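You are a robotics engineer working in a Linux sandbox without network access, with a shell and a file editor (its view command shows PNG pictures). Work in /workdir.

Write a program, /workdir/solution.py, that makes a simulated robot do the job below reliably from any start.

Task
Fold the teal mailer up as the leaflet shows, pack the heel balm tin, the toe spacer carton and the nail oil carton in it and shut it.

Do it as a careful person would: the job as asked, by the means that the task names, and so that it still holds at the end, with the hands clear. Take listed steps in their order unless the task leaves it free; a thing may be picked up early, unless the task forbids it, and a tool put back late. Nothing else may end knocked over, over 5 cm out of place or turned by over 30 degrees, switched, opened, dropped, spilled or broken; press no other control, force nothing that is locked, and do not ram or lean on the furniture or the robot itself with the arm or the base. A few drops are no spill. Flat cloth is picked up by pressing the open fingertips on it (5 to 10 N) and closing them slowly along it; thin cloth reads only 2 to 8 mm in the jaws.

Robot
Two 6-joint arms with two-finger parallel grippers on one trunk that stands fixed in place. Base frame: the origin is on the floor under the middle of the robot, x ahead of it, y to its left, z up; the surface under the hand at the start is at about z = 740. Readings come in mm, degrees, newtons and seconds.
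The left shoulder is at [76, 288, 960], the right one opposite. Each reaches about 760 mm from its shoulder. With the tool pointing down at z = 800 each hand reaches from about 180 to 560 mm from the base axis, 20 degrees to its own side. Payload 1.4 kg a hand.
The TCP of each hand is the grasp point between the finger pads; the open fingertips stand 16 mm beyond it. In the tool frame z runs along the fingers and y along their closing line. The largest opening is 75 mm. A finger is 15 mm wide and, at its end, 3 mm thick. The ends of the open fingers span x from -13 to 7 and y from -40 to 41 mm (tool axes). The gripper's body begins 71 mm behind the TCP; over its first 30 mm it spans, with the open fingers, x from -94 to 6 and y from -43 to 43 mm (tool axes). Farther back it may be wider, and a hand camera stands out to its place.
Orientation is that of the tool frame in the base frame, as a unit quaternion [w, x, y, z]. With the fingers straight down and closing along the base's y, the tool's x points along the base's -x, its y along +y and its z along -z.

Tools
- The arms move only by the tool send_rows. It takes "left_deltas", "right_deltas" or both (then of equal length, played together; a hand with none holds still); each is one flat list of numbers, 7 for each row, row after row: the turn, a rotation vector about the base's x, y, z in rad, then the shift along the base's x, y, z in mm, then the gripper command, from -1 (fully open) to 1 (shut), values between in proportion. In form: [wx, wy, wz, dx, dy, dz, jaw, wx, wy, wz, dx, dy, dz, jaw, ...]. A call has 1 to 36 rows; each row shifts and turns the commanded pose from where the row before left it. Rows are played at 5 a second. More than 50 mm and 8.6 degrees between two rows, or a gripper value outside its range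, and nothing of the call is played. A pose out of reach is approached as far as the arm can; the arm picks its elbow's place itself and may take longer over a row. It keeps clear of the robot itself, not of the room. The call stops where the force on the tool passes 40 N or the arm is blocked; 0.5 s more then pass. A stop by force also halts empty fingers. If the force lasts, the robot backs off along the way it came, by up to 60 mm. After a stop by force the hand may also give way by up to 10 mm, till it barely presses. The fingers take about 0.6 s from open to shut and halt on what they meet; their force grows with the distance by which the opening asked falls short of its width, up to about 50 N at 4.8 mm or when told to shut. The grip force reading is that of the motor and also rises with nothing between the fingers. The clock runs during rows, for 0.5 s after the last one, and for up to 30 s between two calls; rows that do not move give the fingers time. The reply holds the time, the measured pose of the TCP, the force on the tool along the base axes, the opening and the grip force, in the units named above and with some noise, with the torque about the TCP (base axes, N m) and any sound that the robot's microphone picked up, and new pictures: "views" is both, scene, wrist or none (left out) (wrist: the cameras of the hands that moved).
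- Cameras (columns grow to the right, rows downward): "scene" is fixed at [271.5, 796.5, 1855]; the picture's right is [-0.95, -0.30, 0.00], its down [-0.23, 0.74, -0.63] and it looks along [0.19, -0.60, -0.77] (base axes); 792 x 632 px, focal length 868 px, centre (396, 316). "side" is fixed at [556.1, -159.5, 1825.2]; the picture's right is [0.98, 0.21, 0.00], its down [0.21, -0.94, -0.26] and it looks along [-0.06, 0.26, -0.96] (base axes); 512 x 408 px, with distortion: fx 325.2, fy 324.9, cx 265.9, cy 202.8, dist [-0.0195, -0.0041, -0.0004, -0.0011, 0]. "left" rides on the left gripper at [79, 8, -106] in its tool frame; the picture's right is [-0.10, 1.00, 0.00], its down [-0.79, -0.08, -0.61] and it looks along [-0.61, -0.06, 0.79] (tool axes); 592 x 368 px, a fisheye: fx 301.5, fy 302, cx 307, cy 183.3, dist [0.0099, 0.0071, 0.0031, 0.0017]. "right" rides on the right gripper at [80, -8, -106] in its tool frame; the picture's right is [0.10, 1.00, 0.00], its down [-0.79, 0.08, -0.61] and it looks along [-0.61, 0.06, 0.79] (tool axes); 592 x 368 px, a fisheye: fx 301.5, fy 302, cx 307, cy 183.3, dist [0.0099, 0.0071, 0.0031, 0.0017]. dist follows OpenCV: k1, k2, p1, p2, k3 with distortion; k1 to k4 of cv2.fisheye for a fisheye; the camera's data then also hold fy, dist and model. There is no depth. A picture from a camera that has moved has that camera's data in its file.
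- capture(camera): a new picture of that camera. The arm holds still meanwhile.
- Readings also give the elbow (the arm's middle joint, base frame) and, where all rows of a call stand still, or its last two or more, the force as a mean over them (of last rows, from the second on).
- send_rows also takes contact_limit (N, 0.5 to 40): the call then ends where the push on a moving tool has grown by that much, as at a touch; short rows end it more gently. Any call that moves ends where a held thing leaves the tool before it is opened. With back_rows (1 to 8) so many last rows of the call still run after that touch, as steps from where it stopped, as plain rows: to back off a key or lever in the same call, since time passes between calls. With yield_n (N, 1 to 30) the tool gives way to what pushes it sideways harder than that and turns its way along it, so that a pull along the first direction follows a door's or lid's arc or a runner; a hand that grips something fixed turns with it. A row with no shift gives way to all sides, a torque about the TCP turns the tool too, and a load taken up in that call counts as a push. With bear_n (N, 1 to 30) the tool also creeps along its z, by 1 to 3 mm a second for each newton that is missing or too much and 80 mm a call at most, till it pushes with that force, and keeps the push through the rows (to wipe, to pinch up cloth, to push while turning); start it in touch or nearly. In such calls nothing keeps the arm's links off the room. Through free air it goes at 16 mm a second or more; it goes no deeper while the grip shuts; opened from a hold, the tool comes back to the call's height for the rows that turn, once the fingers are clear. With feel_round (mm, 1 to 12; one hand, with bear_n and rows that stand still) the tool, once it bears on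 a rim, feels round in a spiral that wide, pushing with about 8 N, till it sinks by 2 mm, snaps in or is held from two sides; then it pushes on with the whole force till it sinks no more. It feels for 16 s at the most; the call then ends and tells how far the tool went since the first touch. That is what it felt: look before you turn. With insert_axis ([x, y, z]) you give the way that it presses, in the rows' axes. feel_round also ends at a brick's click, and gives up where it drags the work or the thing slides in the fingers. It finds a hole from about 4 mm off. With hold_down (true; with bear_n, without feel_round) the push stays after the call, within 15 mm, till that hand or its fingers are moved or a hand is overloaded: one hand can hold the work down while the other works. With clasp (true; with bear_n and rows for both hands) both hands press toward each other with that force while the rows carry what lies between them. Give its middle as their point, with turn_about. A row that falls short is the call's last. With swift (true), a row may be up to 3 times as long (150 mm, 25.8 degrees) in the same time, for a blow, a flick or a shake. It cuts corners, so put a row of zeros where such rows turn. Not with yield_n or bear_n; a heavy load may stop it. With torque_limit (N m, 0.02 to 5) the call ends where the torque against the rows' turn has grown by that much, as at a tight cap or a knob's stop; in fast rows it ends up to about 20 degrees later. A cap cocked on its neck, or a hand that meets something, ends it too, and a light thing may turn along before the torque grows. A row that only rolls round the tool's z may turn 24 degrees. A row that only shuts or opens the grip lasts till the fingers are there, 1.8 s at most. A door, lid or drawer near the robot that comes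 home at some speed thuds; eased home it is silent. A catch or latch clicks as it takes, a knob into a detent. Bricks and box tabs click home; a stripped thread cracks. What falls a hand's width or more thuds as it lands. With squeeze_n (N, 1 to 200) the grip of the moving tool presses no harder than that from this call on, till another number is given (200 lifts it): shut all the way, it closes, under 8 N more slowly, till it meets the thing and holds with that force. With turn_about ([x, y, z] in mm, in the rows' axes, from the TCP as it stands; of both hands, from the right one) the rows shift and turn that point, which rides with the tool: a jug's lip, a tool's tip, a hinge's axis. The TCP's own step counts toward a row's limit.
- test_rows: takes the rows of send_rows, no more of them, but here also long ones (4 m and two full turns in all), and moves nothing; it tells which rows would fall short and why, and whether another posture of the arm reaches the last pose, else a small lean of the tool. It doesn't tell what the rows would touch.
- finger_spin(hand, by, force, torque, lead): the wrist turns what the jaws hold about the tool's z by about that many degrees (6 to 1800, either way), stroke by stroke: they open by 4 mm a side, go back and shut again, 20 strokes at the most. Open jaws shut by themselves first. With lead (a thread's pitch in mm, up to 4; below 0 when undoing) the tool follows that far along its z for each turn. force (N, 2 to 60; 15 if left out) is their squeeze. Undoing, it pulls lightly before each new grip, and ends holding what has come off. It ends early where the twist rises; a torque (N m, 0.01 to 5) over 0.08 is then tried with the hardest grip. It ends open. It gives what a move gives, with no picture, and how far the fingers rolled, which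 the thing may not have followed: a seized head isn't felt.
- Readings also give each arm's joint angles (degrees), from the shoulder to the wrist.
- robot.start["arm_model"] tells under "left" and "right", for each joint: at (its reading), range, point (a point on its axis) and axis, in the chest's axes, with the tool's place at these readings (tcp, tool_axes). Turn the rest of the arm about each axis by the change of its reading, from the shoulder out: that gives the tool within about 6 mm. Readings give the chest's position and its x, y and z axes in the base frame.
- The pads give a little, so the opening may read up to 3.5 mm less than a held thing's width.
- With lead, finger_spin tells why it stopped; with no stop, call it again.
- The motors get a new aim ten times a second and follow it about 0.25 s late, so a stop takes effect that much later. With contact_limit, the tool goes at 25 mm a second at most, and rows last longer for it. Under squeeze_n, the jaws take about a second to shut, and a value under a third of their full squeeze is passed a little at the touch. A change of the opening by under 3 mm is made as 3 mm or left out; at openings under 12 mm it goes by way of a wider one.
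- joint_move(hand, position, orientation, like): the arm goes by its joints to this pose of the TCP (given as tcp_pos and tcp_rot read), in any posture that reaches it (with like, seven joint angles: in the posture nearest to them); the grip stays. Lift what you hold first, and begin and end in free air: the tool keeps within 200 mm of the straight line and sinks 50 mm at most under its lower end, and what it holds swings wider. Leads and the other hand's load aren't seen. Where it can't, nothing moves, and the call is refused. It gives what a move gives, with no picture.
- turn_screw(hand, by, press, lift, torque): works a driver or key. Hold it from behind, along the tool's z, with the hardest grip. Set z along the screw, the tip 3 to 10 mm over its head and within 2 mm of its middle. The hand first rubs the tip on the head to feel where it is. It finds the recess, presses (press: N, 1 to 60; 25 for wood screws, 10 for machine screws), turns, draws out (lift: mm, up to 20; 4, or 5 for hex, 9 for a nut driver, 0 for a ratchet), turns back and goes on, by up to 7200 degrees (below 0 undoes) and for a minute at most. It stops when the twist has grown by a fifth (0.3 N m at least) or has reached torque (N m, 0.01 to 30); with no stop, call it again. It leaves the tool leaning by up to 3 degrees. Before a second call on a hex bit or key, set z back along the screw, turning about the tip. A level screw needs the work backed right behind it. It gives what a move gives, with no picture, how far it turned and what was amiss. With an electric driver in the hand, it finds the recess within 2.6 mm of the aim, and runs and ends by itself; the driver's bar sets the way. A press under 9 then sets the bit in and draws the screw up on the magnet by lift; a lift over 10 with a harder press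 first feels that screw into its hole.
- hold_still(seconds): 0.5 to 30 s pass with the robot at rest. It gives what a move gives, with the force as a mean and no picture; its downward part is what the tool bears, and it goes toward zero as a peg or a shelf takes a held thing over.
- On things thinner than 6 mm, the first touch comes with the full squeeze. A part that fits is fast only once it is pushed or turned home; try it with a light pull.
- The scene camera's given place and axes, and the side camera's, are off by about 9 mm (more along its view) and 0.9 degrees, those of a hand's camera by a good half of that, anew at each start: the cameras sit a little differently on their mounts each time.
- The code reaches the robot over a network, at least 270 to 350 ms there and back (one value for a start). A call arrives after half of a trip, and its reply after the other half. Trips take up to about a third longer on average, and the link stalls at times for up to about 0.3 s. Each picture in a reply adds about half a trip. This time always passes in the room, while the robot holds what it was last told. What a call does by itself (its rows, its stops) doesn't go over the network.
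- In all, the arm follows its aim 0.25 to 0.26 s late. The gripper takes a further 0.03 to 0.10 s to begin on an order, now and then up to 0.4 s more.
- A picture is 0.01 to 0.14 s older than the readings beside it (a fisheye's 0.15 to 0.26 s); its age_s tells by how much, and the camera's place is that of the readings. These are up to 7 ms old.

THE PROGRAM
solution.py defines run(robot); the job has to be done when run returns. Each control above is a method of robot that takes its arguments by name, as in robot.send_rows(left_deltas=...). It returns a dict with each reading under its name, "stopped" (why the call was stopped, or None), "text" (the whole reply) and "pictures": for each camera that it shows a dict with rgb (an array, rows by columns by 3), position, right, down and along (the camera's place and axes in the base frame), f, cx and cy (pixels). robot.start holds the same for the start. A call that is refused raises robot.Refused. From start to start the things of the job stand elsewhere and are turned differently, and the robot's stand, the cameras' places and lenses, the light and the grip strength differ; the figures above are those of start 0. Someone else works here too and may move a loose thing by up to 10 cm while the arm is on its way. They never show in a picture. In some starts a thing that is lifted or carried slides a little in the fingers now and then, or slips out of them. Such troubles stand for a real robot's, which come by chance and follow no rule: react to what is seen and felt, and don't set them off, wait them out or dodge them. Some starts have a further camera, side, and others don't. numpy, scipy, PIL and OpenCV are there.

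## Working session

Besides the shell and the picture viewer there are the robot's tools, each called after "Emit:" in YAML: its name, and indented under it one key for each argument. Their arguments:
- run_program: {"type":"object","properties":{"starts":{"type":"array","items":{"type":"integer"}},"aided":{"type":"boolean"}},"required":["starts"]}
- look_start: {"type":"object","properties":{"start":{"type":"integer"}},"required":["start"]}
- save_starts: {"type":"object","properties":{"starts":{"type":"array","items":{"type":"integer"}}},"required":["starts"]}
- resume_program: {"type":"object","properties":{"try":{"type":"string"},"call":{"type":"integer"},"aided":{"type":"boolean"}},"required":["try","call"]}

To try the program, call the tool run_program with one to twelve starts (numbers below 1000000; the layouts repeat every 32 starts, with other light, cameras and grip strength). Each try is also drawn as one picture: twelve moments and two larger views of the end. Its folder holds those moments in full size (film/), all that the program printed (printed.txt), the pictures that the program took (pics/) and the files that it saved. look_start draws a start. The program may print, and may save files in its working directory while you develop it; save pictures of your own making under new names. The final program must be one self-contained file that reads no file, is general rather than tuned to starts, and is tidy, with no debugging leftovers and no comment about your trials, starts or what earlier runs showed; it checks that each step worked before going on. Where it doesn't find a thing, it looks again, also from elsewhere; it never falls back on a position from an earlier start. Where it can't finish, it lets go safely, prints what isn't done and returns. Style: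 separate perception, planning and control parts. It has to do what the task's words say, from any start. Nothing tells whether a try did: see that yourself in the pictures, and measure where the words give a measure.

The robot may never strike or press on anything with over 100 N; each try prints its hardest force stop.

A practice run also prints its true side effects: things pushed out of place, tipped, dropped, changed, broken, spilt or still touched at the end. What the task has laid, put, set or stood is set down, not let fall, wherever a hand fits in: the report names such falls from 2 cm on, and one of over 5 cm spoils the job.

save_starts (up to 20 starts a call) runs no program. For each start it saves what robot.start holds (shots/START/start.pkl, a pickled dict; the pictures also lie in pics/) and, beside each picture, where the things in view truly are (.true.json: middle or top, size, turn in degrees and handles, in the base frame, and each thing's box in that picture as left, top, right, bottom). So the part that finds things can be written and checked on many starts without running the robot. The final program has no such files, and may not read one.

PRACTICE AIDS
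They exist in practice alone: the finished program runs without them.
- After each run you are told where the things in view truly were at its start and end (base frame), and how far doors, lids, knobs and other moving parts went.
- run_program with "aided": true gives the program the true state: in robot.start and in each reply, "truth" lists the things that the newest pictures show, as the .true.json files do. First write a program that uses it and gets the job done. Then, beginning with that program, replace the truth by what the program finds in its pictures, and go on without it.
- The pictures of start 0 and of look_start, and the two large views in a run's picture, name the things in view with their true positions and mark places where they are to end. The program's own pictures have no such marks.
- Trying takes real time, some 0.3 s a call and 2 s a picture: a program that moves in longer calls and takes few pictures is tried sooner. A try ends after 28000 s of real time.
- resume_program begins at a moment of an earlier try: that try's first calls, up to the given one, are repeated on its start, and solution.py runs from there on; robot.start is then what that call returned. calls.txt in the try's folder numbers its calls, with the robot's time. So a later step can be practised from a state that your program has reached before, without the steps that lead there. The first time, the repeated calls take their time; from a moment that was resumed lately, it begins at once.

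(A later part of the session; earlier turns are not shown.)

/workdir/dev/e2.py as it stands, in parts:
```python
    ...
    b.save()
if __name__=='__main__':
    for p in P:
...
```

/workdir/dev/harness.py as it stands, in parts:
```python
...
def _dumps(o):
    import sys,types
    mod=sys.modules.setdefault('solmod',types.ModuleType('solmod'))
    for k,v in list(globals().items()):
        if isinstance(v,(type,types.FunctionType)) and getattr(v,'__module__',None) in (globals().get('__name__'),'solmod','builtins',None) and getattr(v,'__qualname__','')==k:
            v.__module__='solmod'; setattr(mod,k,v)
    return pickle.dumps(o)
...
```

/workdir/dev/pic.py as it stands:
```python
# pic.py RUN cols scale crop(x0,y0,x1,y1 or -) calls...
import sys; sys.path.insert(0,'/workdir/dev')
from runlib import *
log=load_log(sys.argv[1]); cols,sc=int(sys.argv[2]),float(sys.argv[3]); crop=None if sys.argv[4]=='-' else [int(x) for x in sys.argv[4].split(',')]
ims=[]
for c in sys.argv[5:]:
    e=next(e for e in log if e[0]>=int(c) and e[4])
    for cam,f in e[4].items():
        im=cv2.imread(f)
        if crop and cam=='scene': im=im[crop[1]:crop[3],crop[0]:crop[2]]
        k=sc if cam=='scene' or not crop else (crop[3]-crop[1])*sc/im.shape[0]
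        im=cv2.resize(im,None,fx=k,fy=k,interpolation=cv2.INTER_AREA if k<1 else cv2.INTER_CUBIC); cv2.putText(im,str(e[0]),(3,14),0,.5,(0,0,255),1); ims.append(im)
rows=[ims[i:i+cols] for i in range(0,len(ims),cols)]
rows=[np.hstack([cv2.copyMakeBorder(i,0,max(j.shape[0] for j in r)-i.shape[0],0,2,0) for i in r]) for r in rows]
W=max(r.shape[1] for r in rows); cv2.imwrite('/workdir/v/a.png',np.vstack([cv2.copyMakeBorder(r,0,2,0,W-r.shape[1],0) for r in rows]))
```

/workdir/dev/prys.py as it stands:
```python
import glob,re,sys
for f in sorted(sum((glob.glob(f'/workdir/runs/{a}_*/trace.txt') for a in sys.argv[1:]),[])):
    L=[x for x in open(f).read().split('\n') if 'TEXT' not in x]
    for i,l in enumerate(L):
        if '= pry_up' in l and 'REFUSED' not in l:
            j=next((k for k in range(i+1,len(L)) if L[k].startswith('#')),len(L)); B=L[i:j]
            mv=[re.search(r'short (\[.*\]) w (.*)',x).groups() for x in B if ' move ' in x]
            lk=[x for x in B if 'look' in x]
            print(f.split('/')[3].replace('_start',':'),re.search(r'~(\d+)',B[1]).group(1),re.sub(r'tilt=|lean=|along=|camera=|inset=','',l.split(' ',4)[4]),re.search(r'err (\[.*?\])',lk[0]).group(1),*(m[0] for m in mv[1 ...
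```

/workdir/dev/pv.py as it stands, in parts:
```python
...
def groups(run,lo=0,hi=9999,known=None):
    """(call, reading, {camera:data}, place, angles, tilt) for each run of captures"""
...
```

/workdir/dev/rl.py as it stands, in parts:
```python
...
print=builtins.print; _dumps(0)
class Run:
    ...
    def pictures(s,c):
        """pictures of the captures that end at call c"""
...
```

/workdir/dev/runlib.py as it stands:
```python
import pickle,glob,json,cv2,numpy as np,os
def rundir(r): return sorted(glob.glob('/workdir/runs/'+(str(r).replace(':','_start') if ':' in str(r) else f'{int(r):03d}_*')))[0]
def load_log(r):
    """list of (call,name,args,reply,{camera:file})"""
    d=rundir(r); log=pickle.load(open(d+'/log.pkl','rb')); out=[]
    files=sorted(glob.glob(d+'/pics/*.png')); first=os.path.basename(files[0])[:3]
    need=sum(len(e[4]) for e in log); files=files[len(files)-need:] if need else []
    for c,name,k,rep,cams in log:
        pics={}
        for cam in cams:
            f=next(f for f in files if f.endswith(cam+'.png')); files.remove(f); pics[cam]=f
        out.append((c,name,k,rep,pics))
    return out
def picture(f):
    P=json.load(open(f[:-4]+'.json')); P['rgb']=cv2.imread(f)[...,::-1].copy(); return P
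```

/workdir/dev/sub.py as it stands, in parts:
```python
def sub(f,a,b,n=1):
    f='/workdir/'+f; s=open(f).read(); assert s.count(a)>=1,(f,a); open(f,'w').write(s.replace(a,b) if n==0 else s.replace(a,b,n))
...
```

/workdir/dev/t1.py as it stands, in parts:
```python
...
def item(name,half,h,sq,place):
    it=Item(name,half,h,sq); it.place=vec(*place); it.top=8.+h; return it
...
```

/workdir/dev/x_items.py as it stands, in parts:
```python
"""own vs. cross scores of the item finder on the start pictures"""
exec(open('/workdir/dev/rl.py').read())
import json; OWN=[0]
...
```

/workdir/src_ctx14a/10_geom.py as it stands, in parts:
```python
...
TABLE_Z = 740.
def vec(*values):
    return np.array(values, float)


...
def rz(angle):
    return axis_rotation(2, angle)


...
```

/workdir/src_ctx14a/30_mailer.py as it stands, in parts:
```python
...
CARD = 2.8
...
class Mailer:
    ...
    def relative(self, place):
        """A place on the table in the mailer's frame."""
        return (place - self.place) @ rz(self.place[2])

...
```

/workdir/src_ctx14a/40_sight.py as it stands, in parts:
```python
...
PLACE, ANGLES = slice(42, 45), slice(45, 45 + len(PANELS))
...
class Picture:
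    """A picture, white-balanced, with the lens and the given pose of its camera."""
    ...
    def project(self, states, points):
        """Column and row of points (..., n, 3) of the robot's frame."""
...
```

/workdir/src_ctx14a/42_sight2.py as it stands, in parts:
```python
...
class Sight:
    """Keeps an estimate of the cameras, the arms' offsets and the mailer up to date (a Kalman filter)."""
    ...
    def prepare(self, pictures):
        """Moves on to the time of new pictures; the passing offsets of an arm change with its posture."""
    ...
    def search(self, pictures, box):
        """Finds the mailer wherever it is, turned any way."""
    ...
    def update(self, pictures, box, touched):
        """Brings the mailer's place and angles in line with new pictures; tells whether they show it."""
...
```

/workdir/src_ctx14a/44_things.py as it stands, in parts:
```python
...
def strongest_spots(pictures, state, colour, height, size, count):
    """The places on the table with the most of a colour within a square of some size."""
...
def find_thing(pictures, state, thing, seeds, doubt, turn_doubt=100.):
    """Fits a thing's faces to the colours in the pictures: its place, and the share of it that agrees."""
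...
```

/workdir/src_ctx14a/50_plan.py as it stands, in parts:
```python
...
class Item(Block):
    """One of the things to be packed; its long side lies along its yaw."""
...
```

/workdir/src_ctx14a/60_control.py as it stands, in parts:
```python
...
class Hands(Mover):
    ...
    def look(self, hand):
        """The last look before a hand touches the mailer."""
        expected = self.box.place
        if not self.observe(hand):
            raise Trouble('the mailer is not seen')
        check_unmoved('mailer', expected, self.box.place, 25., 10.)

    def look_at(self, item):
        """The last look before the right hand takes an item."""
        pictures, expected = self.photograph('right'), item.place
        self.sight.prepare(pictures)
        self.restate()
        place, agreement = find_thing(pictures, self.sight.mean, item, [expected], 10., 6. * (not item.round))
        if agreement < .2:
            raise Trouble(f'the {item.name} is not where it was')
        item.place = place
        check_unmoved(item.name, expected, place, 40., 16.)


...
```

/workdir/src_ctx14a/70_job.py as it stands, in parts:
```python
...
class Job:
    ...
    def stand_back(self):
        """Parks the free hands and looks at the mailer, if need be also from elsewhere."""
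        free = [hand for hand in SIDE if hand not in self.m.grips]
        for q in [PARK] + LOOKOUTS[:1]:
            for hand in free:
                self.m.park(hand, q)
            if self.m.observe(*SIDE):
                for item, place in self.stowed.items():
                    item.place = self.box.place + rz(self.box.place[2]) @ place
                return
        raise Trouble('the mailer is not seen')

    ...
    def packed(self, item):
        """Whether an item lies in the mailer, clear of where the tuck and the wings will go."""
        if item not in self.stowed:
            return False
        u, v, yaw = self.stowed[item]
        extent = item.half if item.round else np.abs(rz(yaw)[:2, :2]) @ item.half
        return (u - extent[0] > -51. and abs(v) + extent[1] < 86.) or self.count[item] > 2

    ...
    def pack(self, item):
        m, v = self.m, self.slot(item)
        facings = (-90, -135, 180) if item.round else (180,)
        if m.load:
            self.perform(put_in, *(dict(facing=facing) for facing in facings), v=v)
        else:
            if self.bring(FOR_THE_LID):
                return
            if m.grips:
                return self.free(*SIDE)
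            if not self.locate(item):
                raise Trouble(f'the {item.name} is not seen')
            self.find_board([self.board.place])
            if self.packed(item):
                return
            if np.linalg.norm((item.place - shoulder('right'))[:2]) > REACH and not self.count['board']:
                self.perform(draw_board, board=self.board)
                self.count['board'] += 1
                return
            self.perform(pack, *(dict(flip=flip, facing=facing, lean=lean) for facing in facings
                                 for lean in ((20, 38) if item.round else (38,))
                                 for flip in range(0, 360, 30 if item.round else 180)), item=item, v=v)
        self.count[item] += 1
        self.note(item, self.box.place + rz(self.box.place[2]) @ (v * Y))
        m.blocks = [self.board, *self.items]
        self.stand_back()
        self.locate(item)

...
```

```bash
cd /workdir && cat src/44_things.py && sed -n 1,72p src/56_moves2.py
```

```text
# ======================================================================
# Perception: the table, the board and the things on it
# ======================================================================

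def top_view(picture, state, image, xs, ys, height):
    """An image of a picture as it lies on a level plane (rows along x), and where it is in sight."""
    points = np.stack(np.broadcast_arrays(xs[:, None], ys, TABLE_Z + height), -1)
    pixels = picture.project(state, points.reshape(-1, 3)).reshape(len(xs), len(ys), 2)
    return picture.sample(image, pixels), picture.sample(picture.hidden, pixels, 1.) < .1


def colour_share(picture, colour):
    """How much each pixel looks like a named colour, from 0 to 1."""
    if colour == 'teal':
        return tealness(picture.shades)
    red, green, blue = np.moveaxis(np.log(picture.rgb + 5.), 2, 0)
    r, b = red - green, blue - green
    if colour == 'white':
        return (1. - ramp(np.hypot(r, b), .09, .2)) * ramp(green, 3.4, 4.)
    if colour == 'wood':
        return ramp(np.minimum(1.6 * r, -b), .1, .18) * (1. - ramp(r, .3, .45))
    return {'orange': ramp(np.minimum(r, -b), .24, .44), 'purple': ramp(np.minimum(1.5 * r, b), .1, .35),
            'green': ramp(np.minimum(-r, -1.6 * b), .17, .35)}[colour]


def strongest_spots(pictures, state, colour, height, size, count):
    """The places on the table with the most of a colour within a square of some size."""
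    xs, ys = np.arange(140., 800., 4.), np.arange(-720., 620., 4.)
    total, seen = 0., 0.
    for picture in pictures:
        share, in_sight = top_view(picture, state, colour_share(picture, colour), xs, ys, height)
        total, seen = total + share * in_sight, seen + in_sight
    density = cv2.blur((total / (seen + .5)).astype('f'), (size // 4, size // 4))
    spots = []
    for _ in range(count):
        i, j = np.unravel_index(np.argmax(density), density.shape)
        spots.append((xs[i], ys[j]))
        cv2.circle(density, (int(j), int(i)), size // 3, 0., -1)
    return spots


def surface_points(thing):
    """Points on and around a thing (its top at z = 0): place, the way it faces, and the weights
    with which the thing's own colour there, and anything but wood or teal, speak for it."""
    def spread(half, count):
        return np.linspace(1. - half, half - 1., count)

    long, wide = thing.half
    if long == wide:
        rings = [(r * heading(a), r) for r in (8., 15., 19., 22., 26., 28.) for a in np.arange(0., 360., 300. / r)]
        return map(np.array, zip(*((point, Z, (1., .4) if r < long else (-1., -.47)) for point, r in rings)))
    rim = [(vec(x, s * wide, 0.), s * Y) for s in (1, -1) for x in spread(long, 15)]
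    rim += [(vec(s * long, y, 0.), s * X) for s in (1, -1) for y in spread(wide, 8)]
    if thing.colour == 'wood':
        points = [(point + step * out, Z, (-np.sign(step), 0.)) for point, out in rim for step in (-9., -3., 3., 9.)]
        return map(np.array, zip(*points))
    points = [(vec(x, y, 0.), Z, (1. if y > .42 * wide else -1., .4)) for x in spread(long, 13) for y in spread(wide, 10)]
    for point, out in rim:
        for step in (1.5, 4.):
            points += [(point + step * out, -out, (-.5, -.6)), (point + step * out - thing.height * Z, out, (-.5, -.6))]
        if out[1] >= 0.:
            points += [(point - share * thing.height * Z, out, (.7, 0.)) for share in (.1, .5, .9)]
    return map(np.array, zip(*points))


def find_thing(pictures, state, thing, seeds, doubt, turn_doubt=100.):
    """Fits a thing's faces to the colours in the pictures: its place, and the share of it that agrees."""
    points, normals, weights = surface_points(thing)
    evidence = []
    for picture in pictures:
        ground = np.maximum(colour_share(picture, 'wood'), colour_share(picture, 'teal'))
        layers = np.dstack([colour_share(picture, thing.colour), .5 - ground, np.ones_like(ground)])
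        hidden = np.maximum(picture.hidden, picture.behind_mailer(state, thing.top))
        evidence.append(layers * (1. - hidden)[..., None])

    def agreement(places):
        turn = rz(places[:, 2])
        world = points @ transposed(turn) + np.c_[places[:, :2], np.full(len(places), TABLE_Z + thing.top)][:, None]
        values = 0.
        for picture, image in zip(pictures, evidence):
            facing = ramp((unit(picture.pose(state)[1] - world) * (normals @ transposed(turn))).sum(2), 0., .2)
            values += picture.sample(image, picture.project(state, world)) * facing[..., None]
        coloured = np.maximum(weights[:, 0], 0.)
        colour_seen = values[..., 0] @ coloured / (values[..., 2] @ coloured + 5.)
        return ((values[..., :2] * weights).sum((1, 2)) * np.minimum(.15 + 4. * colour_seen, 1.),
                values[..., 2] @ (coloured + .5 * np.abs(weights[:, 1])))

    random = np.random.default_rng(0)
    places, scale = np.array(seeds, float), vec(doubt, doubt, turn_doubt)
    for count in (500, 300, 200, 150, 150, 100, 100, 100, 100):
        varied = np.resize(places, (count, 3)) + random.normal(0., 1., (count, 3)) * scale
        places = np.vstack([places, varied])
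        places = places[np.argsort(-agreement(places)[0])[:count // 12]]
        scale *= (.62, .62, .5 if scale[2] > 4. else .7)
    gained, possible = agreement(places[:1])
    return places[0], gained[0] / (possible[0] + 30.)


def table_edge(pictures, state, behind):
    """The x of the table's near edge, which is nearer than `behind`: a straight step from grey to anything else."""
    xs, ys = np.arange(110., behind, 2.), np.arange(-420., 480., 6.)
    support = np.zeros(len(xs) - 6)
    for picture in pictures:
        light, in_sight = top_view(picture, state, np.log(picture.rgb + 10.), xs, ys, 0.)
        grey = top_view(picture, state, colour_share(picture, 'white'), xs, ys, 0.)[0]
        teal = top_view(picture, state, colour_share(picture, 'teal'), xs, ys, 0.)[0]
        step = ramp(np.linalg.norm(light[6:] - light[:-6], axis=2), .08, .3) * ramp(light[6:, :, 1], 4.3, 4.7)
        votes = step * grey[6:] * (1. - teal[:-6]) * in_sight[6:] * in_sight[:-6]
        support += np.convolve(votes.sum(1), np.ones(5) / 5, 'same')
    return xs[3:-3][np.argmax(support)], support.max()


class Load:
    """An item between the right hand's fingers; `flip` is the camera's azimuth in the item's frame."""

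    def __init__(self, item, flip, lean, tilt):
        self.item, self.flip, self.lean, self.tilt = item, flip, lean, tilt
        self.width = 2 * item.half[1]

    def way(self, spot, azimuth, more_lean=0., more_tilt=0., **more):
        """The waypoint at which the lowest corner of the fingertips is level with a spot between them."""
        lean, tilt = self.lean + more_lean, self.tilt + more_tilt
        return Way(spot + .5 * self.width * abs(sin(tilt)) * Z, leaning(azimuth, lean, tilt),
                   vec(7. * np.tanh(self.lean / 5.), 0., 16.), **more)


def pick_up(m, load, skew):
    """Takes a carton off its middle, so that it will lie farther back in the mailer than the fingers can go."""
    item = load.item
    spot = 9. * (not item.round) * heading(load.flip)

    def gripping(height, **more):
        return load.way(spot + height * Z, load.flip + skew, frame=item.place, **more)

    m.reach('right', gripping(item.top + 45., opening=min(load.width + 30., OPEN)))
    m.look_at(item)
    m.blocks = [block for block in m.blocks if block is not item]
    m.move('right', gripping(item.top + 12.), gripping(item.bottom + 2., step=6.), Way(force=-3 * Z), still=1)
    m.move('right', Way(opening=load.width + 12., rows=2), Way(opening=load.width, shut=True), still=6,
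           squeeze=item.squeeze)
    m.check_grip('right', load.width - 6., load.width + 5.)
    m.load = load
    m.move('right', Way(force=NO_FORCE), gripping(item.bottom + 20., step=8.), gripping(item.top + 45.))


def set_down(m, spot, rise, *axes, frame=None):
    load = m.load

    def over(height, **more):
        return load.way(spot + height * Z, *axes, frame=frame, **more)

    m.reach('right', over(rise, shut=True))
    if frame is None:
        m.look('right')
    m.check_grip('right', 10., OPEN)
    m.move('right', over(rise - 10.), over(25., step=15.), over(2., step=6.), Way(force=-3 * Z), still=1)
    m.load = None
    m.move('right', Way(force=-Z, opening=load.width + 8., shut=False, rows=3), over(25., force=NO_FORCE, step=8.),
           over(rise))


@tunable(u=(-9, -4, 2), shift=(-3, 0, 3), swing=(-12, 0, 12), more_lean=(-12, -4, 12), more_tilt=(-15, 0, 15))
def put_in(m, v, facing, u, shift, swing, more_lean, more_tilt):
    """Sets the load down on the mailer's base, with the camera toward the azimuth `facing`."""
    set_down(m, vec(u, v + shift, CARD), 95., facing + swing, more_lean, more_tilt)


@tunable(lean=(-15, 38, 49), tilt=(-9, 0, 9), skew=(-8, 0, 8), **put_in.limits)
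def pack(m, item, flip, lean, tilt, skew, **placing):
    pick_up(m, Load(item, flip, lean, tilt), skew)
    put_in(m, **placing)


@tunable(along=(-90, 0, 90), across=(-40, 0, 40), lean=(0, 30, 42))
def draw_board(m, board, along, across, lean):
    """Draws the board a little toward the right shoulder, for an item that lies out of reach."""
    home = unit((shoulder('right') - board.place) * (X + Y)) @ rz(m.box.place[2])
    spot = m.box.relative(board.place + rz(board.place[2]) @ vec(along, across, 0.)) * (X + Y) + board.top * Z
    press_down(m, 'right', spot, leaning(np.degrees(np.arctan2(home[1], home[0])), lean, 0.), 40., 7.)
    m.move('right', Way(spot + 28 * home, force=3 * home - 7 * Z, step=5.), still=1)
    lift_off(m, 'right')
```

```bash
cd /workdir && ls runs/068_start36/pics | grep -E "^31[2-7]"; python3 dev/pic.py 068:36 2 1 - 315 317; for s in 19 24 28 33; do echo == $s; grep -v TEXT runs/068_start$s/trace.txt | sed -n '/# pack the toe/,/# bend the left/p' | grep -E "^pack|= pack|look_at|spot|= put" | cut -c1-140 | tail -n +3; done
```

```text
312_right.json
312_right.png
316_scene.json
316_scene.png
317_left.json
317_left.png
== 19
   [268] look_at toe  [439 -263 -148] top 25 q 0.57 true [442 -267 756] -150.0 tilt 0
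   [280] spot True toe  [411 31 185] top 20 q 0.35 true [417 24 751] -178.0 tilt 0
   [283] spot True nail [477 -329 216] top 26 q 0.37 true [479 -332 757] -145.0 tilt 0
 = pack Rbox=8@17/22 lean=38 tilt=-2 skew=0 u=-4 shift=-0 swing=0 more_lean=-4 more_tilt=-6 flip=0 facing=180 v=53 
   [285] look_at nail [477 -327 217] top 26 q 0.55 true [479 -332 757] -145.0 tilt 0
   [297] spot True nail [409 135 183] top 21 q 0.34 true [409 131 752] -177.0 tilt 0
   [300] spot True heel [397 -193 18] top 25 q 0.60 true [401 -197 756] -155.0 tilt 0
 = pack Rblk=-2@17/22 lean=37 tilt=0 skew=0 u=-5 shift=0 swing=-2 more_lean=-4 more_tilt=-2 flip=210 facing=180 v=1 
   [302] look_at heel [398 -193 18] top 25 q 0.69 true [401 -197 756] -155.0 tilt 0
pack the heel balm tin: the right fingers stand 0 mm apart, not 44 to 55
   [311] spot True heel [446 -253 -194] top 25 q 0.54 true [450 -257 756] -155.0 tilt 0
 = pack Rblk=-2@17/22 lean=37 tilt=0 skew=0 u=-5 shift=0 swing=-2 more_lean=-4 more_tilt=-2 flip=30 facing=180 v=1 
   [313] look_at heel [448 -253 -194] top 25 q 0.67 true [450 -257 756] -155.0 tilt 0
   [325] spot True heel [399 79 -1] top 20 q 0.57 true [407 74 752] -170.0 tilt 0
== 24
   [235] look_at toe  [582 -238 74] top 25 q 0.57 true [582 -244 756] 71.0 tilt 0
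   [247] spot True toe  [406 34 3] top 20 q 0.40 true [411 24 751] 3.0 tilt 0
   [250] spot True nail [507 -213 78] top 26 q 0.41 true [511 -220 757] 76.0 tilt 0
 = pack Rbox=9@17/22 lean=38 tilt=-2 skew=0 u=-4 shift=-0 swing=0 more_lean=-5 more_tilt=-6 flip=180 facing=180 v=53 
   [252] look_at nail [510 -214 77] top 26 q 0.53 true [511 -220 757] 76.0 tilt 0
   [264] spot True nail [401 138 1] top 21 q 0.21 true [408 129 752] 3.0 tilt 0
   [267] spot True heel [658 -259 -36] top 25 q 0.63 true [658 -270 756] 66.0 tilt 0
 = pack Rblk=-3@17/22 lean=37 tilt=-0 skew=0 u=-4 shift=0 swing=-1 more_lean=-6 more_tilt=-0 flip=240 facing=180 v=4 
   [269] look_at heel [659 -261 -36] top 25 q 0.65 true [658 -270 756] 66.0 tilt 0
pack the heel balm tin: the right fingers stand 0 mm apart, not 44 to 55
   [278] spot True heel [572 -236 -26] top 25 q 0.44 true [577 -245 756] 66.0 tilt 0
 = pack Rblk=-3@17/22 lean=36 tilt=-0 skew=-0 u=-4 shift=0 swing=-3 more_lean=-4 more_tilt=-1 flip=180 facing=180 v=4 
   [280] look_at heel [578 -238 -26] top 25 q 0.71 true [577 -245 756] 66.0 tilt 0
   [292] spot True heel [394 85 -23] top 20 q 0.63 true [403 78 752] 94.0 tilt 0
== 28
   [248] look_at toe  [345 -156 -75] top 25 q 0.61 true [365 -150 756] -74.0 tilt 0
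pack the toe spacer carton: the right arm was stopped: stopped in row 6 (right hand): the held thing left the tool; the commanded pose is no
   [261] spot True toe  [403 44 1] top 20 q 0.39 true [416 35 751] 15.0 tilt 0
   [264] spot True nail [418 -135 -69] top 26 q 0.47 true [437 -130 757] -69.0 tilt 0
 = pack Rbox=8@17/22 lean=38 tilt=-1 skew=-0 u=-4 shift=-0 swing=0 more_lean=-4 more_tilt=-6 flip=0 facing=180 v=53 
   [266] look_at nail [418 -134 -70] top 26 q 0.52 true [437 -130 757] -69.0 tilt 0
   [278] spot True nail [400 143 -175] top 21 q 0.36 true [409 146 752] -174.0 tilt 0
   [281] spot True heel [265 -164 27] top 25 q 0.54 true [287 -172 756] -80.0 tilt 0
 = pack Rbox=-4@17/22 lean=36 tilt=1 skew=-0 u=-3 shift=0 swing=-3 more_lean=-3 more_tilt=2 flip=210 facing=-135 v=3 
   [283] look_at heel [271 -168 27] top 25 q 0.71 true [287 -172 756] -80.0 tilt 0
   [295] spot True heel [389 97 -20] top 20 q 0.61 true [403 99 752] -90.0 tilt 0
== 33
   [290] look_at toe  [424 -176 13] top 25 q 0.57 true [435 -170 756] 14.0 tilt 0
   [302] spot True toe  [409 34 6] top 20 q 0.46 true [418 39 751] 7.0 tilt 0
   [305] spot True nail [405 -100 17] top 26 q 0.47 true [418 -97 757] 19.0 tilt 0
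 = pack Rbox=8@17/22 lean=38 tilt=-1 skew=0 u=-4 shift=0 swing=1 more_lean=-4 more_tilt=-6 flip=180 facing=180 v=53 
   [308] look_at nail [405 -100 17] top 26 q 0.04 true [438 -179 757] 15.0 tilt 0
pack the nail oil carton: the nail oil carton is not where it was
   [314] spot True nail [423 -182 14] top 26 q 0.46 true [438 -179 757] 15.0 tilt 0
 = pack Rbox=8@17/22 lean=38 tilt=-1 skew=0 u=-4 shift=0 swing=1 more_lean=-4 more_tilt=-6 flip=180 facing=180 v=53 
   [316] look_at nail [428 -184 13] top 26 q 0.57 true [438 -179 757] 15.0 tilt 0
   [328] spot False nail [390 142 6] top 21 q 0.14 true [400 146 752] 8.0 tilt 0
   [331] spot False nail [390 142 6] top 21 q 0.18 true [400 146 752] 8.0 tilt 0
   [334] spot True nail [402 139 17] top 21 q 0.43 true [400 146 752] 8.0 tilt 0
   [338] spot True heel [441 -253 55] top 25 q 0.46 true [454 -249 756] 8.0 tilt 0
 = pack Rbox=-2@17/22 lean=40 tilt=-1 skew=0 u=-4 shift=0 swing=-4 more_lean=-3 more_tilt=-2 flip=90 facing=-135 v=-0 
   [340] look_at heel [443 -255 55] top 25 q 0.64 true [454 -249 756] 8.0 tilt 0
pack the heel balm tin: the right arm was stopped: stopped in row 10 (right hand): the held thing left the tool; the commanded pose is now t
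   [350] spot True heel [363 -105 -38] top 25 q 0.55 true [374 -103 757] 54.0 tilt 0
 = pack Rbox=-3@17/22 lean=40 tilt=-1 skew=0 u=-4 shift=0 swing=-3 more_lean=-3 more_tilt=-2 flip=330 facing=-135 v=-0 
   [352] look_at heel [363 -103 -38] top 25 q 0.57 true [374 -103 757] 54.0 tilt 0
   [364] spot True heel [386 85 25] top 20 q 0.60 true [395 88 752] -12.0 tilt 0
```

View /workdir/v/a.png

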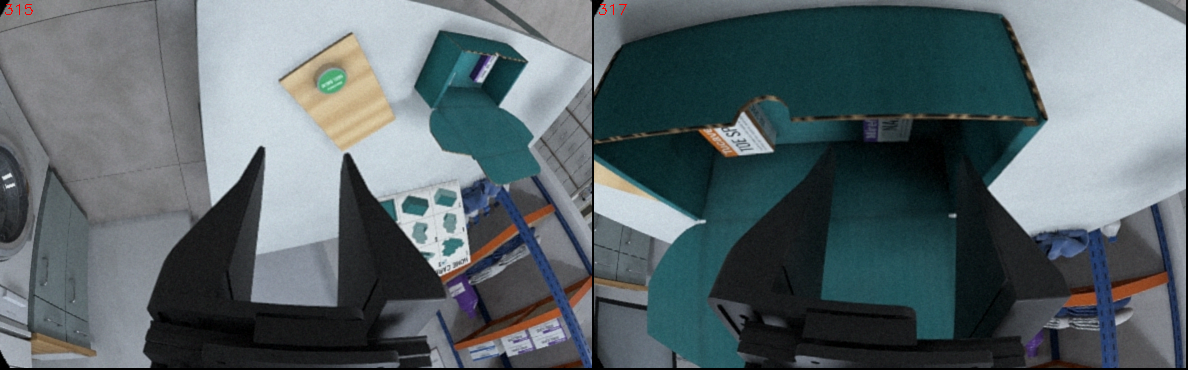

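```bash
cd /workdir && ls dev; sed -n 1,30p dev/rl.py; grep -n -A16 "def behind_mailer" src/40_sight.py; grep -n -A8 "^def tealness" src/40_sight.py
```

```text
L.py
boardmoves.py
body.py
calls.py
cam.py
ctl0.py
dry.py
drypack.py
e1.py
e10.py
e11.py
e12.py
e13.py
e14.py
e15.py
e16.py
e17.py
e18.py
e19.py
e2.py
e20.py
e3.py
e4.py
e5.py
e6.py
e7.py
e8.py
e9.py
fake.py
fitplate.py
geo.py
harness.py
harness_old.py
hpic.py
kin.py
lay.py
lib0.py
maps.py
model0.py
mont.py
off.py
packs.py
pic.py
prys.py
pv.py
relook.py
rl.py
runlib.py
sub.py
t1.py
t2.py
top.py
viz.py
x_items.py
x_lidmap.py
x_pin.py
x_pry.py
x_pry2.py
x_pry3.py
x_pry4.py
"""load a run: R=Run('041:3'); R.reading(call); R.state(call) -> (sight mean, box) valid at that call"""
import os; os.environ['OPENBLAS_NUM_THREADS']='1'
import glob,sys
exec(''.join(open(f).read()+'\n' for f in sorted(glob.glob('/workdir/src/[0-8]*.py'))+['/workdir/dev/harness.py']))
print=builtins.print; _dumps(0)
class Run:
    def __init__(s,n):
        s.d=glob.glob('/workdir/runs/'+(n.replace(':','_start') if ':' in n else n+'*'))[0]
        s.log={e[0]:e for e in pickle.load(open(s.d+'/log.pkl','rb'))}; s.looks=pickle.load(open(s.d+'/looks.pkl','rb'))
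    def reading(s,c): return s.log[c][3]
    def state(s,c):
        k=min(k for k in s.looks if k>c); d=pickle.loads(s.looks[k])[0]; return d['mean']
    def tool(s,c,hand):
        """estimated TCP and axes in the mailer's frame as last seen"""
        st=s.state(c); q=inverse(hand,*tool_pose(s.reading(c),hand))[0]+joint_offsets(st,hand); *_,p,R=forward(hand,q); T,o=frame_of(st[PLACE]); return (p-o)@T,T.T@R
    def pictures(s,c):
        """pictures of the captures that end at call c"""
        import json
        files=sorted(glob.glob(s.d+'/pics/*.png')); caps=[k for k in sorted(s.log) if s.log[k][4]]; files=dict(zip(caps,files[len(files)-len(caps):])); out=[]
        while c in files:
            P=json.load(open(files[c][:-4]+'.json')); P['rgb']=cv2.imread(files[c])[...,::-1].copy(); cam=s.log[c][4][0]; out.insert(0,(cam,P)); c-=1
            if cam=='scene': break
        return out
79:    def behind_mailer(self, state, height):
80-        """The pixels in which the mailer hides whatever is lower than some height."""
81-        R, p = placed_frames(state)
82-        points = apply(R[EDGE_PANEL], EDGE_POINT) + p[EDGE_PANEL]
83-        pixels = np.clip(self.project(state, points), -2000., 2000.).astype(np.int32)
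84-        high, mask = points[:, 2] > TABLE_Z + height, np.zeros(self.hidden.shape, np.uint8)
85-        for panel in np.unique(EDGE_PANEL[high]):
86-            cv2.fillPoly(mask, [pixels[high & (EDGE_PANEL == panel)]], 1)
87-        return mask
88-
89-
90-def tool_pose(reading, hand):
91-    return vec(*reading[hand + '_tcp_pos']), from_quaternion(reading[hand + '_tcp_rot'])
92-
93-
94-def joint_offsets(states, hand):
95-    return states[..., OFFSET[hand]] + states[..., PLAY[hand]]
102:def tealness(shades):
103-    chroma, brightness, hue_off = np.moveaxis(shades, -1, 0)
104-    return ramp((chroma - .7 * hue_off) / (brightness + 8.), .15, .35)
105-
106-
107-def border_samples(spacing=5.):
108-    """Points on the panels' borders: panel, point, outward normal, and the crease there (0: a cut)."""
109-    found = []
110-    for i, panel in enumerate(PANELS):
```

```bash
cd /workdir && cat > dev/inbox.py <<'E'
"""replays the look after each put: error of in-box item estimates relative to the box"""
exec(open('/workdir/dev/rl.py').read())
ITEMS={'toe ':Item('toe spacer carton','orange',(38,21),17.,8.),'nail':Item('nail oil carton','purple',(42,15),18.,8.),'heel':Item('heel balm tin','green',(25,25),17.,10.)}
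def cases(runs):
    for r in runs:
        for d in sorted(glob.glob(f'/workdir/runs/{r}_start*')):
            L=open(d+'/trace.txt').read().split('\n'); R=None; seen=set()
            for i,l in enumerate(L):
                m=re.match(r'\s+\[(\d+)\] spot \w+ (toe |nail) .* top 2[01] q .* true \[(\d+) (-?\d+) \d+\] (\S+)',l)
                lk=re.match(r'\s+\[(\d+)\] look lr .*?\[(\d+) (-?\d+) (-?\d+)\] err',L[i-1])
                if m and lk and m.group(2) not in seen:
                    seen.add(m.group(2)); R=R or Run(d.split('/')[-1].replace('_start',':')); c=int(m.group(1))
                    box=vec(*map(float,lk.groups()[1:])); t=vec(*map(float,m.groups()[2:]))
                    yield R,c,m.group(2),(t-box)@rz(box[2])
def load(R,c):
    sd,box,touched,reading=pickle.loads(R.looks[c]); k=min(k for k in R.looks if k>c); sd2=pickle.loads(R.looks[k])[0]
    S=Sight(); S.__dict__.update(sd2); pics=[Picture(cam,P,reading) for cam,P in R.pictures(c)]; mean=S.mean.copy(); S.prepare(pics); return pics,mean
if __name__=='__main__':
    out=[]
    for R,c,n,t in cases(sys.argv[1:]):
        pics,state=load(R,c); out.append((R.d.split('/')[-1],c,n,t,state,pics))
    for o in out:
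        for p in o[-1]:
            p.rgb=p.rgb.astype('f2')
            for k in list(p.__dict__):
                v=p.__dict__[k]
                if isinstance(v,np.ndarray) and v.size>1e5 and k not in('rgb','hidden','shades'): del p.__dict__[k]
    open('/tmp/inbox.pkl','wb').write(_dumps(out)); print(len(out))
E
sed -n 1,78p src/40_sight.py; grep -n -A28 "def prepare" src/42_sight2.py | cut -d- -f2-; python3 dev/inbox.py 062 068; ls -la /tmp/inbox.pkl
```

```text
# ======================================================================
# Perception: pictures, and the mailer's edges in them
# ======================================================================

# What is estimated: each camera's error on its mount (shift, turn), each arm's lasting and
# passing joint offsets, the mailer's place and its crease angles.
MOUNT = {'scene': slice(0, 6), 'left': slice(6, 12), 'right': slice(12, 18)}
OFFSET = {'left': slice(18, 24), 'right': slice(24, 30)}
PLAY = {'left': slice(30, 36), 'right': slice(36, 42)}
PLACE, ANGLES = slice(42, 45), slice(45, 45 + len(PANELS))
OUTLINE, CUT, FOLD = range(3)


class Picture:
    """A picture, white-balanced, with the lens and the given pose of its camera."""

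    def __init__(self, camera, data, reading):
        self.camera = camera
        U, _, V = np.linalg.svd(np.c_[data['right'], data['down'], data['along']])
        self.R, self.p = U @ V, vec(*data['position'])
        self.focal = vec(data['f'], data.get('fy', data['f']))
        self.centre = vec(data['cx'], data['cy']) - .5
        self.fisheye = data['dist'] if data.get('model') == 'fisheye' else None
        self.joints = {hand: inverse(hand, *tool_pose(reading, hand))[0] for hand in SIDE}
        self.openings = {hand: reading[hand + '_width'] for hand in SIDE}
        rgb = cv2.GaussianBlur(data['rgb'].astype('f'), (0, 0), .7)
        high, low = rgb.max(2), rgb.min(2)
        grey = (low > 70.) & (high < 250.) & (low > .74 * high)
        if grey.sum() > 1000:
            white = np.median(rgb[grey] / rgb[grey].mean(1, keepdims=True), 0)
            rgb /= white
        self.rgb = rgb
        red, green, blue = np.moveaxis(rgb, 2, 0)
        self.shades = np.dstack([(green + blue) / 2 - red, (green + blue) / 2, np.abs(green - blue)])
        self.hidden = np.zeros(rgb.shape[:2], 'f')

    def pose(self, states):
        """The camera's true axes and place according to (a stack of) states."""
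        R, p = self.R, self.p
        if self.camera in SIDE:
            q = self.joints[self.camera]
            *_, p_read, R_read = forward(self.camera, q)
            *_, p_true, R_true = forward(self.camera, q + joint_offsets(states, self.camera))
            turn = R_true @ R_read.T
            R, p = turn @ R, p_true + turn @ (p - p_read)
        error = states[..., MOUNT[self.camera]]
        return (R @ rx(error[..., 3]) @ ry(error[..., 4]) @ rz(error[..., 5]),
                p + apply(R, error[..., :3]))

    def project(self, states, points):
        """Column and row of points (..., n, 3) of the robot's frame."""
        R, p = self.pose(states)
        seen = (points - p[..., None, :]) @ R
        if self.fisheye is None:
            return seen[..., :2] / np.maximum(seen[..., 2:], 1.) * self.focal + self.centre
        off_axis = np.linalg.norm(seen[..., :2], axis=-1, keepdims=True) + 1e-9
        angle = np.arctan2(off_axis, seen[..., 2:])
        bent = angle * np.polyval([*self.fisheye[::-1], 1.], angle ** 2)
        return seen[..., :2] * bent / off_axis * self.focal + self.centre

    def sample(self, image, pixels, outside=0.):
        return cv2.remap(image, pixels.astype('f'), None, cv2.INTER_LINEAR,
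                         borderMode=cv2.BORDER_CONSTANT, borderValue=outside)

    def mask_robot(self, state):
        """Marks the pixels in which the arms may be."""
        hidden = np.zeros(self.hidden.shape, np.uint8)
        for hand, q in self.joints.items():
            balls = arm_balls(hand, (q + joint_offsets(state, hand))[None], vec(self.openings[hand]))[0]
            keep = IS_HAND | (hand != self.camera)
            R, p = self.pose(state)
            distances = np.linalg.norm(balls - p, axis=1)
            keep &= (balls - p) @ R[:, 2] > .3 * distances
            radii = self.focal[0] * (RADII + 2.) / distances + 2.
            for centre, radius in zip(self.project(state, balls)[keep], radii[keep]):
                cv2.circle(hidden, (int(centre[0] + .5), int(centre[1] + .5)), int(radius + .5), 1, -1)
        self.hidden = cv2.morphologyEx(hidden, cv2.MORPH_CLOSE, np.ones((9, 9), np.uint8)).astype('f')

54:    def prepare(self, pictures):
        """Moves on to the time of new pictures; the passing offsets of an arm change with its posture."""
        kept, joints = np.where(self.doubt > 0., .999, 1.), pictures[0].joints
        for hand in self.joints or ():
            kept[PLAY[hand]] = np.exp(-np.abs(joints[hand] - self.joints[hand]).max() / 15.)
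        self.mean, self.joints = self.mean * kept, joints
        self.covariance = self.covariance * np.outer(kept, kept) + np.diag((1. - kept ** 2) * self.doubt ** 2)
        for picture in pictures:
            picture.mask_robot(self.mean)

    def fit_from(self, pictures, box, place_doubt, angle_doubts, handicap=0.):
        mean, covariance = self.mean.copy(), self.covariance.copy()
        mean[PLACE], mean[ANGLES] = box.place, box.angles
        covariance[PLACE, PLACE] += np.diag(vec(1., 1., .3) ** 2) * place_doubt ** 2
        covariance[ANGLES, ANGLES] += np.diag(np.r_[0., angle_doubts[1:]] ** 2)
        for name, angle in box.locked.items():
            i = ANGLES.start + INDEX[name]
            mean[i], covariance[i], covariance[:, i] = angle, 0., 0.
        fit = Fit(pictures, mean, root_of(covariance))
        fit.score -= handicap
        return fit

    def track(self, pictures, box, touched):
        """Finds the mailer from where it is expected; a fold that was just made may have failed."""
        before = self.mean[ANGLES]
        changed = np.abs(box.angles - before) > 4.
        doubts = np.where(changed, 9., np.where(before > 5., 3., 1.) * (1. if touched else .3))
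        near = 7. if touched else 1.
        fits = [self.fit_from(pictures, box, near, doubts), self.fit_from(pictures, box, 25., doubts, 4.)]
43
-rw-r--r-- 1 agent agent 885809994 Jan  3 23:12 /tmp/inbox.pkl
```

```bash
cd /workdir && cat > dev/inbox2.py <<'E'
__name__='x'; exec(open('/workdir/dev/inbox.py').read())
out=pickle.load(open('/tmp/inbox.pkl','rb')); tiles=[]; res={'toe ':[],'nail':[]}
for d,c,n,t,state,pics in out:
    it=ITEMS[n]; it.top=it.height+CARD; pl=state[PLACE]
    for p in pics: p.rgb=p.rgb.astype('f')
    seeds=[(*s,0.) for s in strongest_spots(pics,state,it.colour,it.top,32,3)]
    place,q=find_thing(pics,state,it,seeds,12.); rel=(place-pl)@rz(pl[2])
    res[n].append(f'{d[2]}:{d[9:]} {t[0]:.0f}{rel[0]-t[0]:+.0f}/{rel[1]-t[1]:+.0f} q{q*100:.0f}')
    if d+n.strip() in sys.argv:
        for p in pics:
            im=np.clip(p.rgb*1.6,0,255).astype('u1')[...,::-1]; K=5
            def poly(P): return p.project(state,np.array([vec(P[0],P[1],TABLE_Z+it.top)+rz(P[2])@vec(a*it.half[0],b*it.half[1],0) for a,b in((1,1),(1,-1),(-1,-1),(-1,1))]))
            A=poly(place); B=poly(pl+rz(pl[2])@t); o=np.round(B.mean(0)).astype(int)-36
            im=cv2.warpAffine(im,np.array([[K,0,-K*o[0]],[0,K,-K*o[1]]],float),(360,360))
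            for Q,col in((A,(0,0,255)),(B,(0,255,0))):
                for x in Q: cv2.circle(im,tuple(map(int,(x-o)*K)),3,col,-1)
            tiles.append(im)
for k in res: print(k,' | '.join(res[k]))
if tiles: cv2.imwrite('/workdir/v/a.png',np.vstack([np.hstack(tiles[i:i+3]) for i in range(0,len(tiles),3)]))
E
python3 dev/inbox2.py 062_start14nail 068_start36nail
```

```text
toe  2:10 2-0/-0 q43 | 2:11 5-2/-0 q39 | 2:12 8+1/+1 q32 | 2:13 14+2/+1 q34 | 2:14 1+2/+3 q31 | 2:15 7-3/-2 q39 | 2:21 1+5/+6 q36 | 2:23 7+2/+4 q40 | 2:25 6-1/-2 q45 | 2:26 6+2/+4 q37 | 8:19 7+1/+2 q35 | 8:24 1+4/+4 q40 | 8:27 9+1/+3 q41 | 8:29 9+1/+3 q47 | 8:30 2+1/+1 q25 | 8:31 9+2/+3 q36 | 8:33 11+4/-1 q46 | 8:34 3+2/-2 q31 | 8:35 1+3/+0 q40 | 8:36 6-1/-1 q44 | 8:38 0+2/+2 q36
nail 2:10 13+2/-1 q31 | 2:11 -1+3/-4 q43 | 2:12 11+2/-0 q26 | 2:13 8+3/+1 q35 | 2:14 -1-12/-1 q21 | 2:15 9+1/-0 q36 | 2:21 2+1/-1 q9 | 2:23 7+1/-2 q8 | 2:25 6+2/-2 q11 | 2:26 13+0/-7 q30 | 8:19 5+7/-1 q34 | 8:24 4+1/+1 q21 | 8:27 9+2/-1 q19 | 8:28 7+2/-0 q36 | 8:29 2+1/-0 q13 | 8:30 11-1/-1 q11 | 8:31 9+0/-3 q23 | 8:33 6+1/-2 q13 | 8:34 2+8/-4 q32 | 8:35 4+3/+0 q24 | 8:36 -10-0/-1 q43 | 8:38 5+7/-0 q21
```

View /workdir/v/a.png

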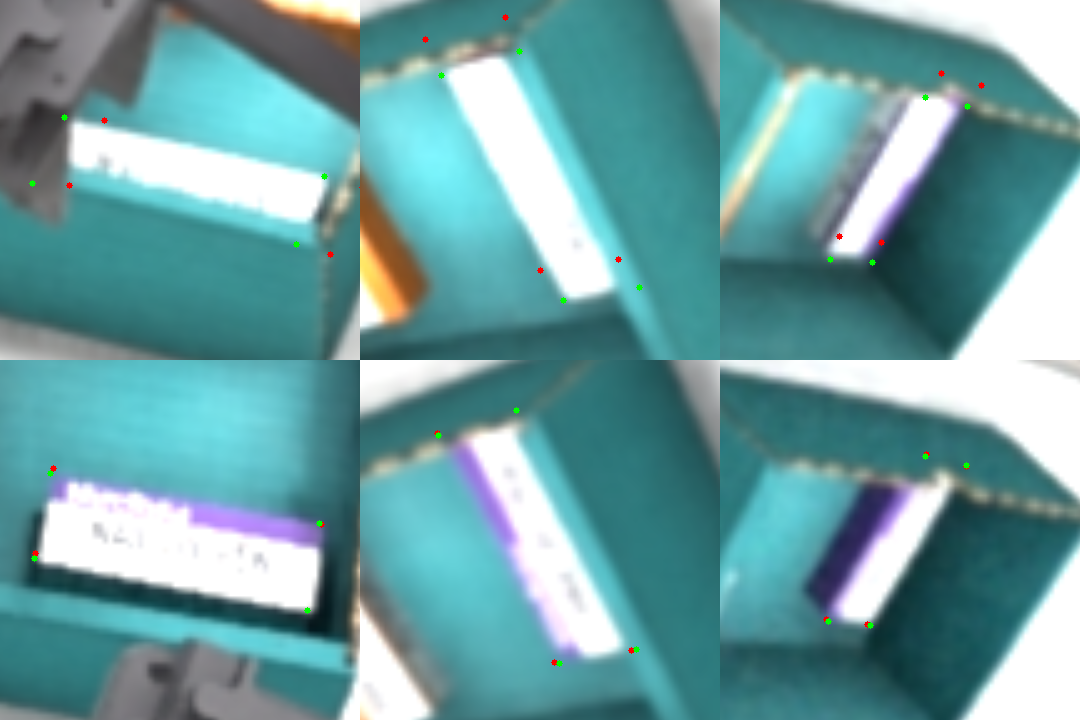

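```bash
cd /workdir && rm /tmp/inbox.pkl; sed -n '/^class Mailer/,$p' src/30_mailer.py; python3 dev/prys.py 068 2>&1 | cut -c1-100; grep -c . runs/068_start*/printed.txt | head -1; grep -h "thud" runs/068_start*/trace.txt | cut -c1-260
```

```text
class Mailer:
    """Where the mailer stands, (x, y, yaw), and how far each crease is folded."""

    def __init__(self, place, angles=None, locked=()):
        self.place = np.array(place, float)
        self.angles = np.zeros(len(PANELS)) if angles is None else np.array(angles, float)
        self.locked = dict(locked)

    def __getitem__(self, name):
        return self.angles[INDEX[name]]

    def __setitem__(self, name, angle):
        self.angles[INDEX[name]] = angle

    def moved(self, place):
        return Mailer(place, self.angles, self.locked)

    def folded(self, folds):
        other = self.moved(self.place)
        for name, angle in folds.items():
            other[name] = angle
        return other

    def lock(self, folds):
        """Notes that tabs now keep these creases at these angles."""
        self.locked.update(folds)
        self.angles = self.folded(folds).angles

    def relative(self, place):
        """A place on the table in the mailer's frame."""
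        return (place - self.place) @ rz(self.place[2])

    def holds(self, thing):
        return bool((np.abs(self.relative(thing.place)[:2]) < (HALF_DEPTH - 10., HALF_WIDTH - 15.)).all())

    def in_line(self, name):
        """A panel and those of its flaps that are not yet folded."""
        return [name] + [p.name for p in PANELS if p.parent == name and abs(self[p.name]) < 20.]

    def on_panel(self, name, u, v):
        """A point of the flat blank as it now stands, and the way that folds its panel on."""
        R, p = panel_frames(self.angles)
        i = INDEX[name]
        return R[i] @ vec(u, v, 0.) + p[i], R[i][:, 2]

    def outlines(self):
        """The corners of each panel in the robot's frame."""
        R, p = panel_frames(self.angles)
        turn, origin = frame_of(self.place)
        return [(panel.corners @ R[i].T + p[i]) @ turn.T + origin for i, panel in enumerate(PANELS)]


068:19 9 -15 23 46 left -1 level=2  [-5 -1 0] [9 -3 1] 74.8 75.0 []
068:19 34 -9 66 46 left -1 level=4  [-6 -1 0] [9 -3 -0] 74.4 74.8 ['21']
068:24 9 17 59 47 left 1 level=2  [-8 3 0] [8 -1 1] 74.8 75.0 ['16']
068:27 9 -13 1 47 left -1 level=2  [-5 1 -0] [8 1 -1] 75.0 75.0 []
068:27 32 -9 70 47 left -1 level=4  [-5 1 -0] [5 -0 -2] 74.5 75.0 ['21']
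068:28 9 -2 51 46 left 1 level=2  [-9 -2 -1] [9 1 -1] 74.5 75.0 ['20']
068:29 11 2 -75 46 left 1 level=2  [7 -3 -0] [2 -5 -4] 74.5 60.5 ['20']
068:30 9 -13 75 42 left 1 level=2  [-6 -8 -1] [7 4 -2] 74.8 75.1 ['18']
068:31 9 23 55 45 left -1 level=2  [-1 -9 -1] [9 2 1] 74.7 75.0 ['19']
068:33 10 -16 -26 45 left -1 level=2  [-2 -1 -0] [5 -5 0] 74.9 74.9 ['6']
068:33 34 -15 -30 45 left -1 level=4  [-2 -1 -1] [9 -6 -0] 74.5 74.9 ['26']
068:34 19 -6 -75 45 left 1 level=2  [4 -4 -1] [4 -1 -3] 74.6 75.0 ['19']
068:35 9 3 -50 48 left -1 level=2  [-3 2 -0] [6 3 -2] 74.5 74.9 ['16']
068:36 19 -7 56 45 left 1 level=2  [-14 11 1] [8 2 0] 74.9 74.9 []
068:36 44 -6 -40 47 left -1 level=4  [-15 11 1] [11 0 1] 74.9 74.9 ['20']
068:38 9 -17 -63 42 left -1 level=2  [-1 0 0] [10 -4 2] 74.7 75.0 ['17']
runs/068_start19/printed.txt:3
   TEXT 344 ['heard: thud', 'stopped in row 10 (right hand): the held thing left the tool; the commanded pose is now the measured one']
```

```bash
cd /workdir && cat > dev/prys.py <<'E'
import glob,re,sys
for f in sorted(sum((glob.glob(f'/workdir/runs/{a}_*/trace.txt') for a in sys.argv[1:]),[])):
    L=[x for x in open(f).read().split('\n') if 'TEXT' not in x]
    for i,l in enumerate(L):
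        if '= pry_up' in l and 'REFUSED' not in l:
            j=next((k for k in range(i+1,len(L)) if L[k].startswith('#')),len(L)); B=L[i:j]
            w=[float(re.search(r' w (.*)',x).group(1)) for x in B if ' move ' in x]
            lk=[x for x in B if 'look' in x]
            print(f.split('/')[3].replace('_start',':'),re.sub(r'\w+=','',l.split(' ',4)[4]),''.join('.' if x>73 else f' {x:.0f}' for x in w),*re.findall(r'fr=(\d+)',lk[-1]))
E
python3 dev/prys.py 068
python3 - <<'E'
exec(open('/workdir/dev/sub.py').read())
sub('src/30_mailer.py','''    def holds(self, thing):''','''    def absolute(self, place):
        return self.place + rz(self.place[2]) @ place

    def holds(self, thing):''')
sub('src/70_job.py','self.box.place + rz(self.box.place[2]) @ place','self.box.absolute(place)')
sub('src/70_job.py','self.box.place + rz(self.box.place[2]) @ (v * Y)','self.box.absolute(v * Y)')
sub('src/70_job.py','> -51. and','> -55. and')
sub('src/60_control.py','''        """The last look before the right hand takes an item."""
''','''        """The last look before the right hand takes an item; the mailer's walls hide one that lies in it."""
        if self.box.holds(item):
            within = self.box.relative(item.place)
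            self.look('right')
            item.place = self.box.absolute(within)
            return
''')
E
sed -n '/^class Item/,/^class Station/p' src/5*.py | head -50
```

```text
068:19 -15 23 46 left -1 2  ...... 69 69 68..... 58 58 0.
068:19 -9 66 46 left -1 4  .... 65 65 64..... 62 62 59. 21
068:24 17 59 47 left 1 2  .... 65 65 64..... 59 59 59. 16
068:27 -13 1 47 left -1 2  .... 55 28 0..... 64 42 0.
068:27 -9 70 47 left -1 4  .... 64 63 63..... 63 63 58. 21
068:28 -2 51 46 left 1 2  .... 65 64 64..... 63 62 59. 20
068:29 2 -75 46 left 1 2  .. 60 60 60......... 65 65 59. 20
068:30 -13 75 42 left 1 2  ...... 66 66 66..... 62 62 58. 18
068:31 23 55 45 left -1 2  .... 68 68 67..... 62 62 59. 19
068:33 -16 -26 45 left -1 2  .... 63 63 62..... 64 64 6. 6
068:33 -15 -30 45 left -1 4  ...... 63 61 60....... 64 64 58. 26
068:34 -6 -75 45 left 1 2  .... 61 61 61..... 64 64 59. 19
068:35 3 -50 48 left -1 2  .... 65 65 64....... 60 60 40. 16
068:36 -7 56 45 left 1 2  .... 66 66 65....... 62 62 0.
068:36 -6 -40 47 left -1 4  .... 67 65 65..... 60 60 59. 20
068:38 -17 -63 42 left -1 2  .... 68 67 67..... 60 60 59. 17
class Item(Block):
    """One of the things to be packed; its long side lies along its yaw."""

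    def __init__(self, name, colour, half, height, squeeze=None):
        super().__init__((0., 0., 0.), half, height)
        self.name, self.colour, self.height, self.squeeze = name, colour, height, squeeze
        self.round = half[0] == half[1]

    @property
    def bottom(self):
        return self.top - self.height


def room_around(balls, places, frames, blocks, touch=None):
    """Room between an arm and each of: mailer, table, other things, trunk; per posture.

    Toward the fingertips less room is asked for, and none at the tips themselves.
    """
    turn = rz(places[:, 2])
    local = (balls[:, :-5] - np.c_[places[:, :2], np.full(len(places), TABLE_Z)][:, None]) @ turn
    beside, before = offsets_from_panels(local, frames)
    gaps = np.hypot(beside, before) - CARD / 2 - RADII[:-5]
    if touch is not None:
        pose, panel = np.nonzero(touch)
        behind = np.where((beside[pose, panel] < 1.) & (touch[pose, panel] == FROM_OUTSIDE)[:, None],
                          7. - before[pose, panel] - RADII[:-5], 99.)
        may_touch = np.where((touch[pose, panel] == WITH_PALM)[:, None], IS_HAND[:-5], IS_FINGER[:-5])
        gaps[pose, panel] = np.where(may_touch, behind, gaps[pose, panel])
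    counted = FROM_TIP[:-5] > 10.
    scale = np.clip(FROM_TIP[:-5] / 50., 0.25, 1.)
    near = [gaps.min(1), local[..., 2] - RADII[:-5], np.full(local.shape[:2], 99.)]
    for block in blocks:
        near[2] = np.minimum(near[2], block.gap(balls[:, :-5]) - RADII[:-5])
    return np.c_[np.stack([(g / scale)[:, counted].min(1) for g in near], 1),
                 gap_to_trunk(balls).min(1)]


class Mover:
    """What rehearsing a move and making it have in common."""

    def __init__(self, box, stance, blocks):
        self.box, self.stance, self.blocks = box, stance, blocks
        self.grips, self.load, self.offsets = {}, None, {hand: np.zeros(6) for hand in SIDE}

    def advance(self, hand, way, coarse=False):
        """Takes over a waypoint; gives the track to it and the mailer as it was before."""
        before = self.box.folded({})
        if way.place is not None:
            self.box.place = np.array(way.place, float)
        for name, angle in way.folds.items():
```

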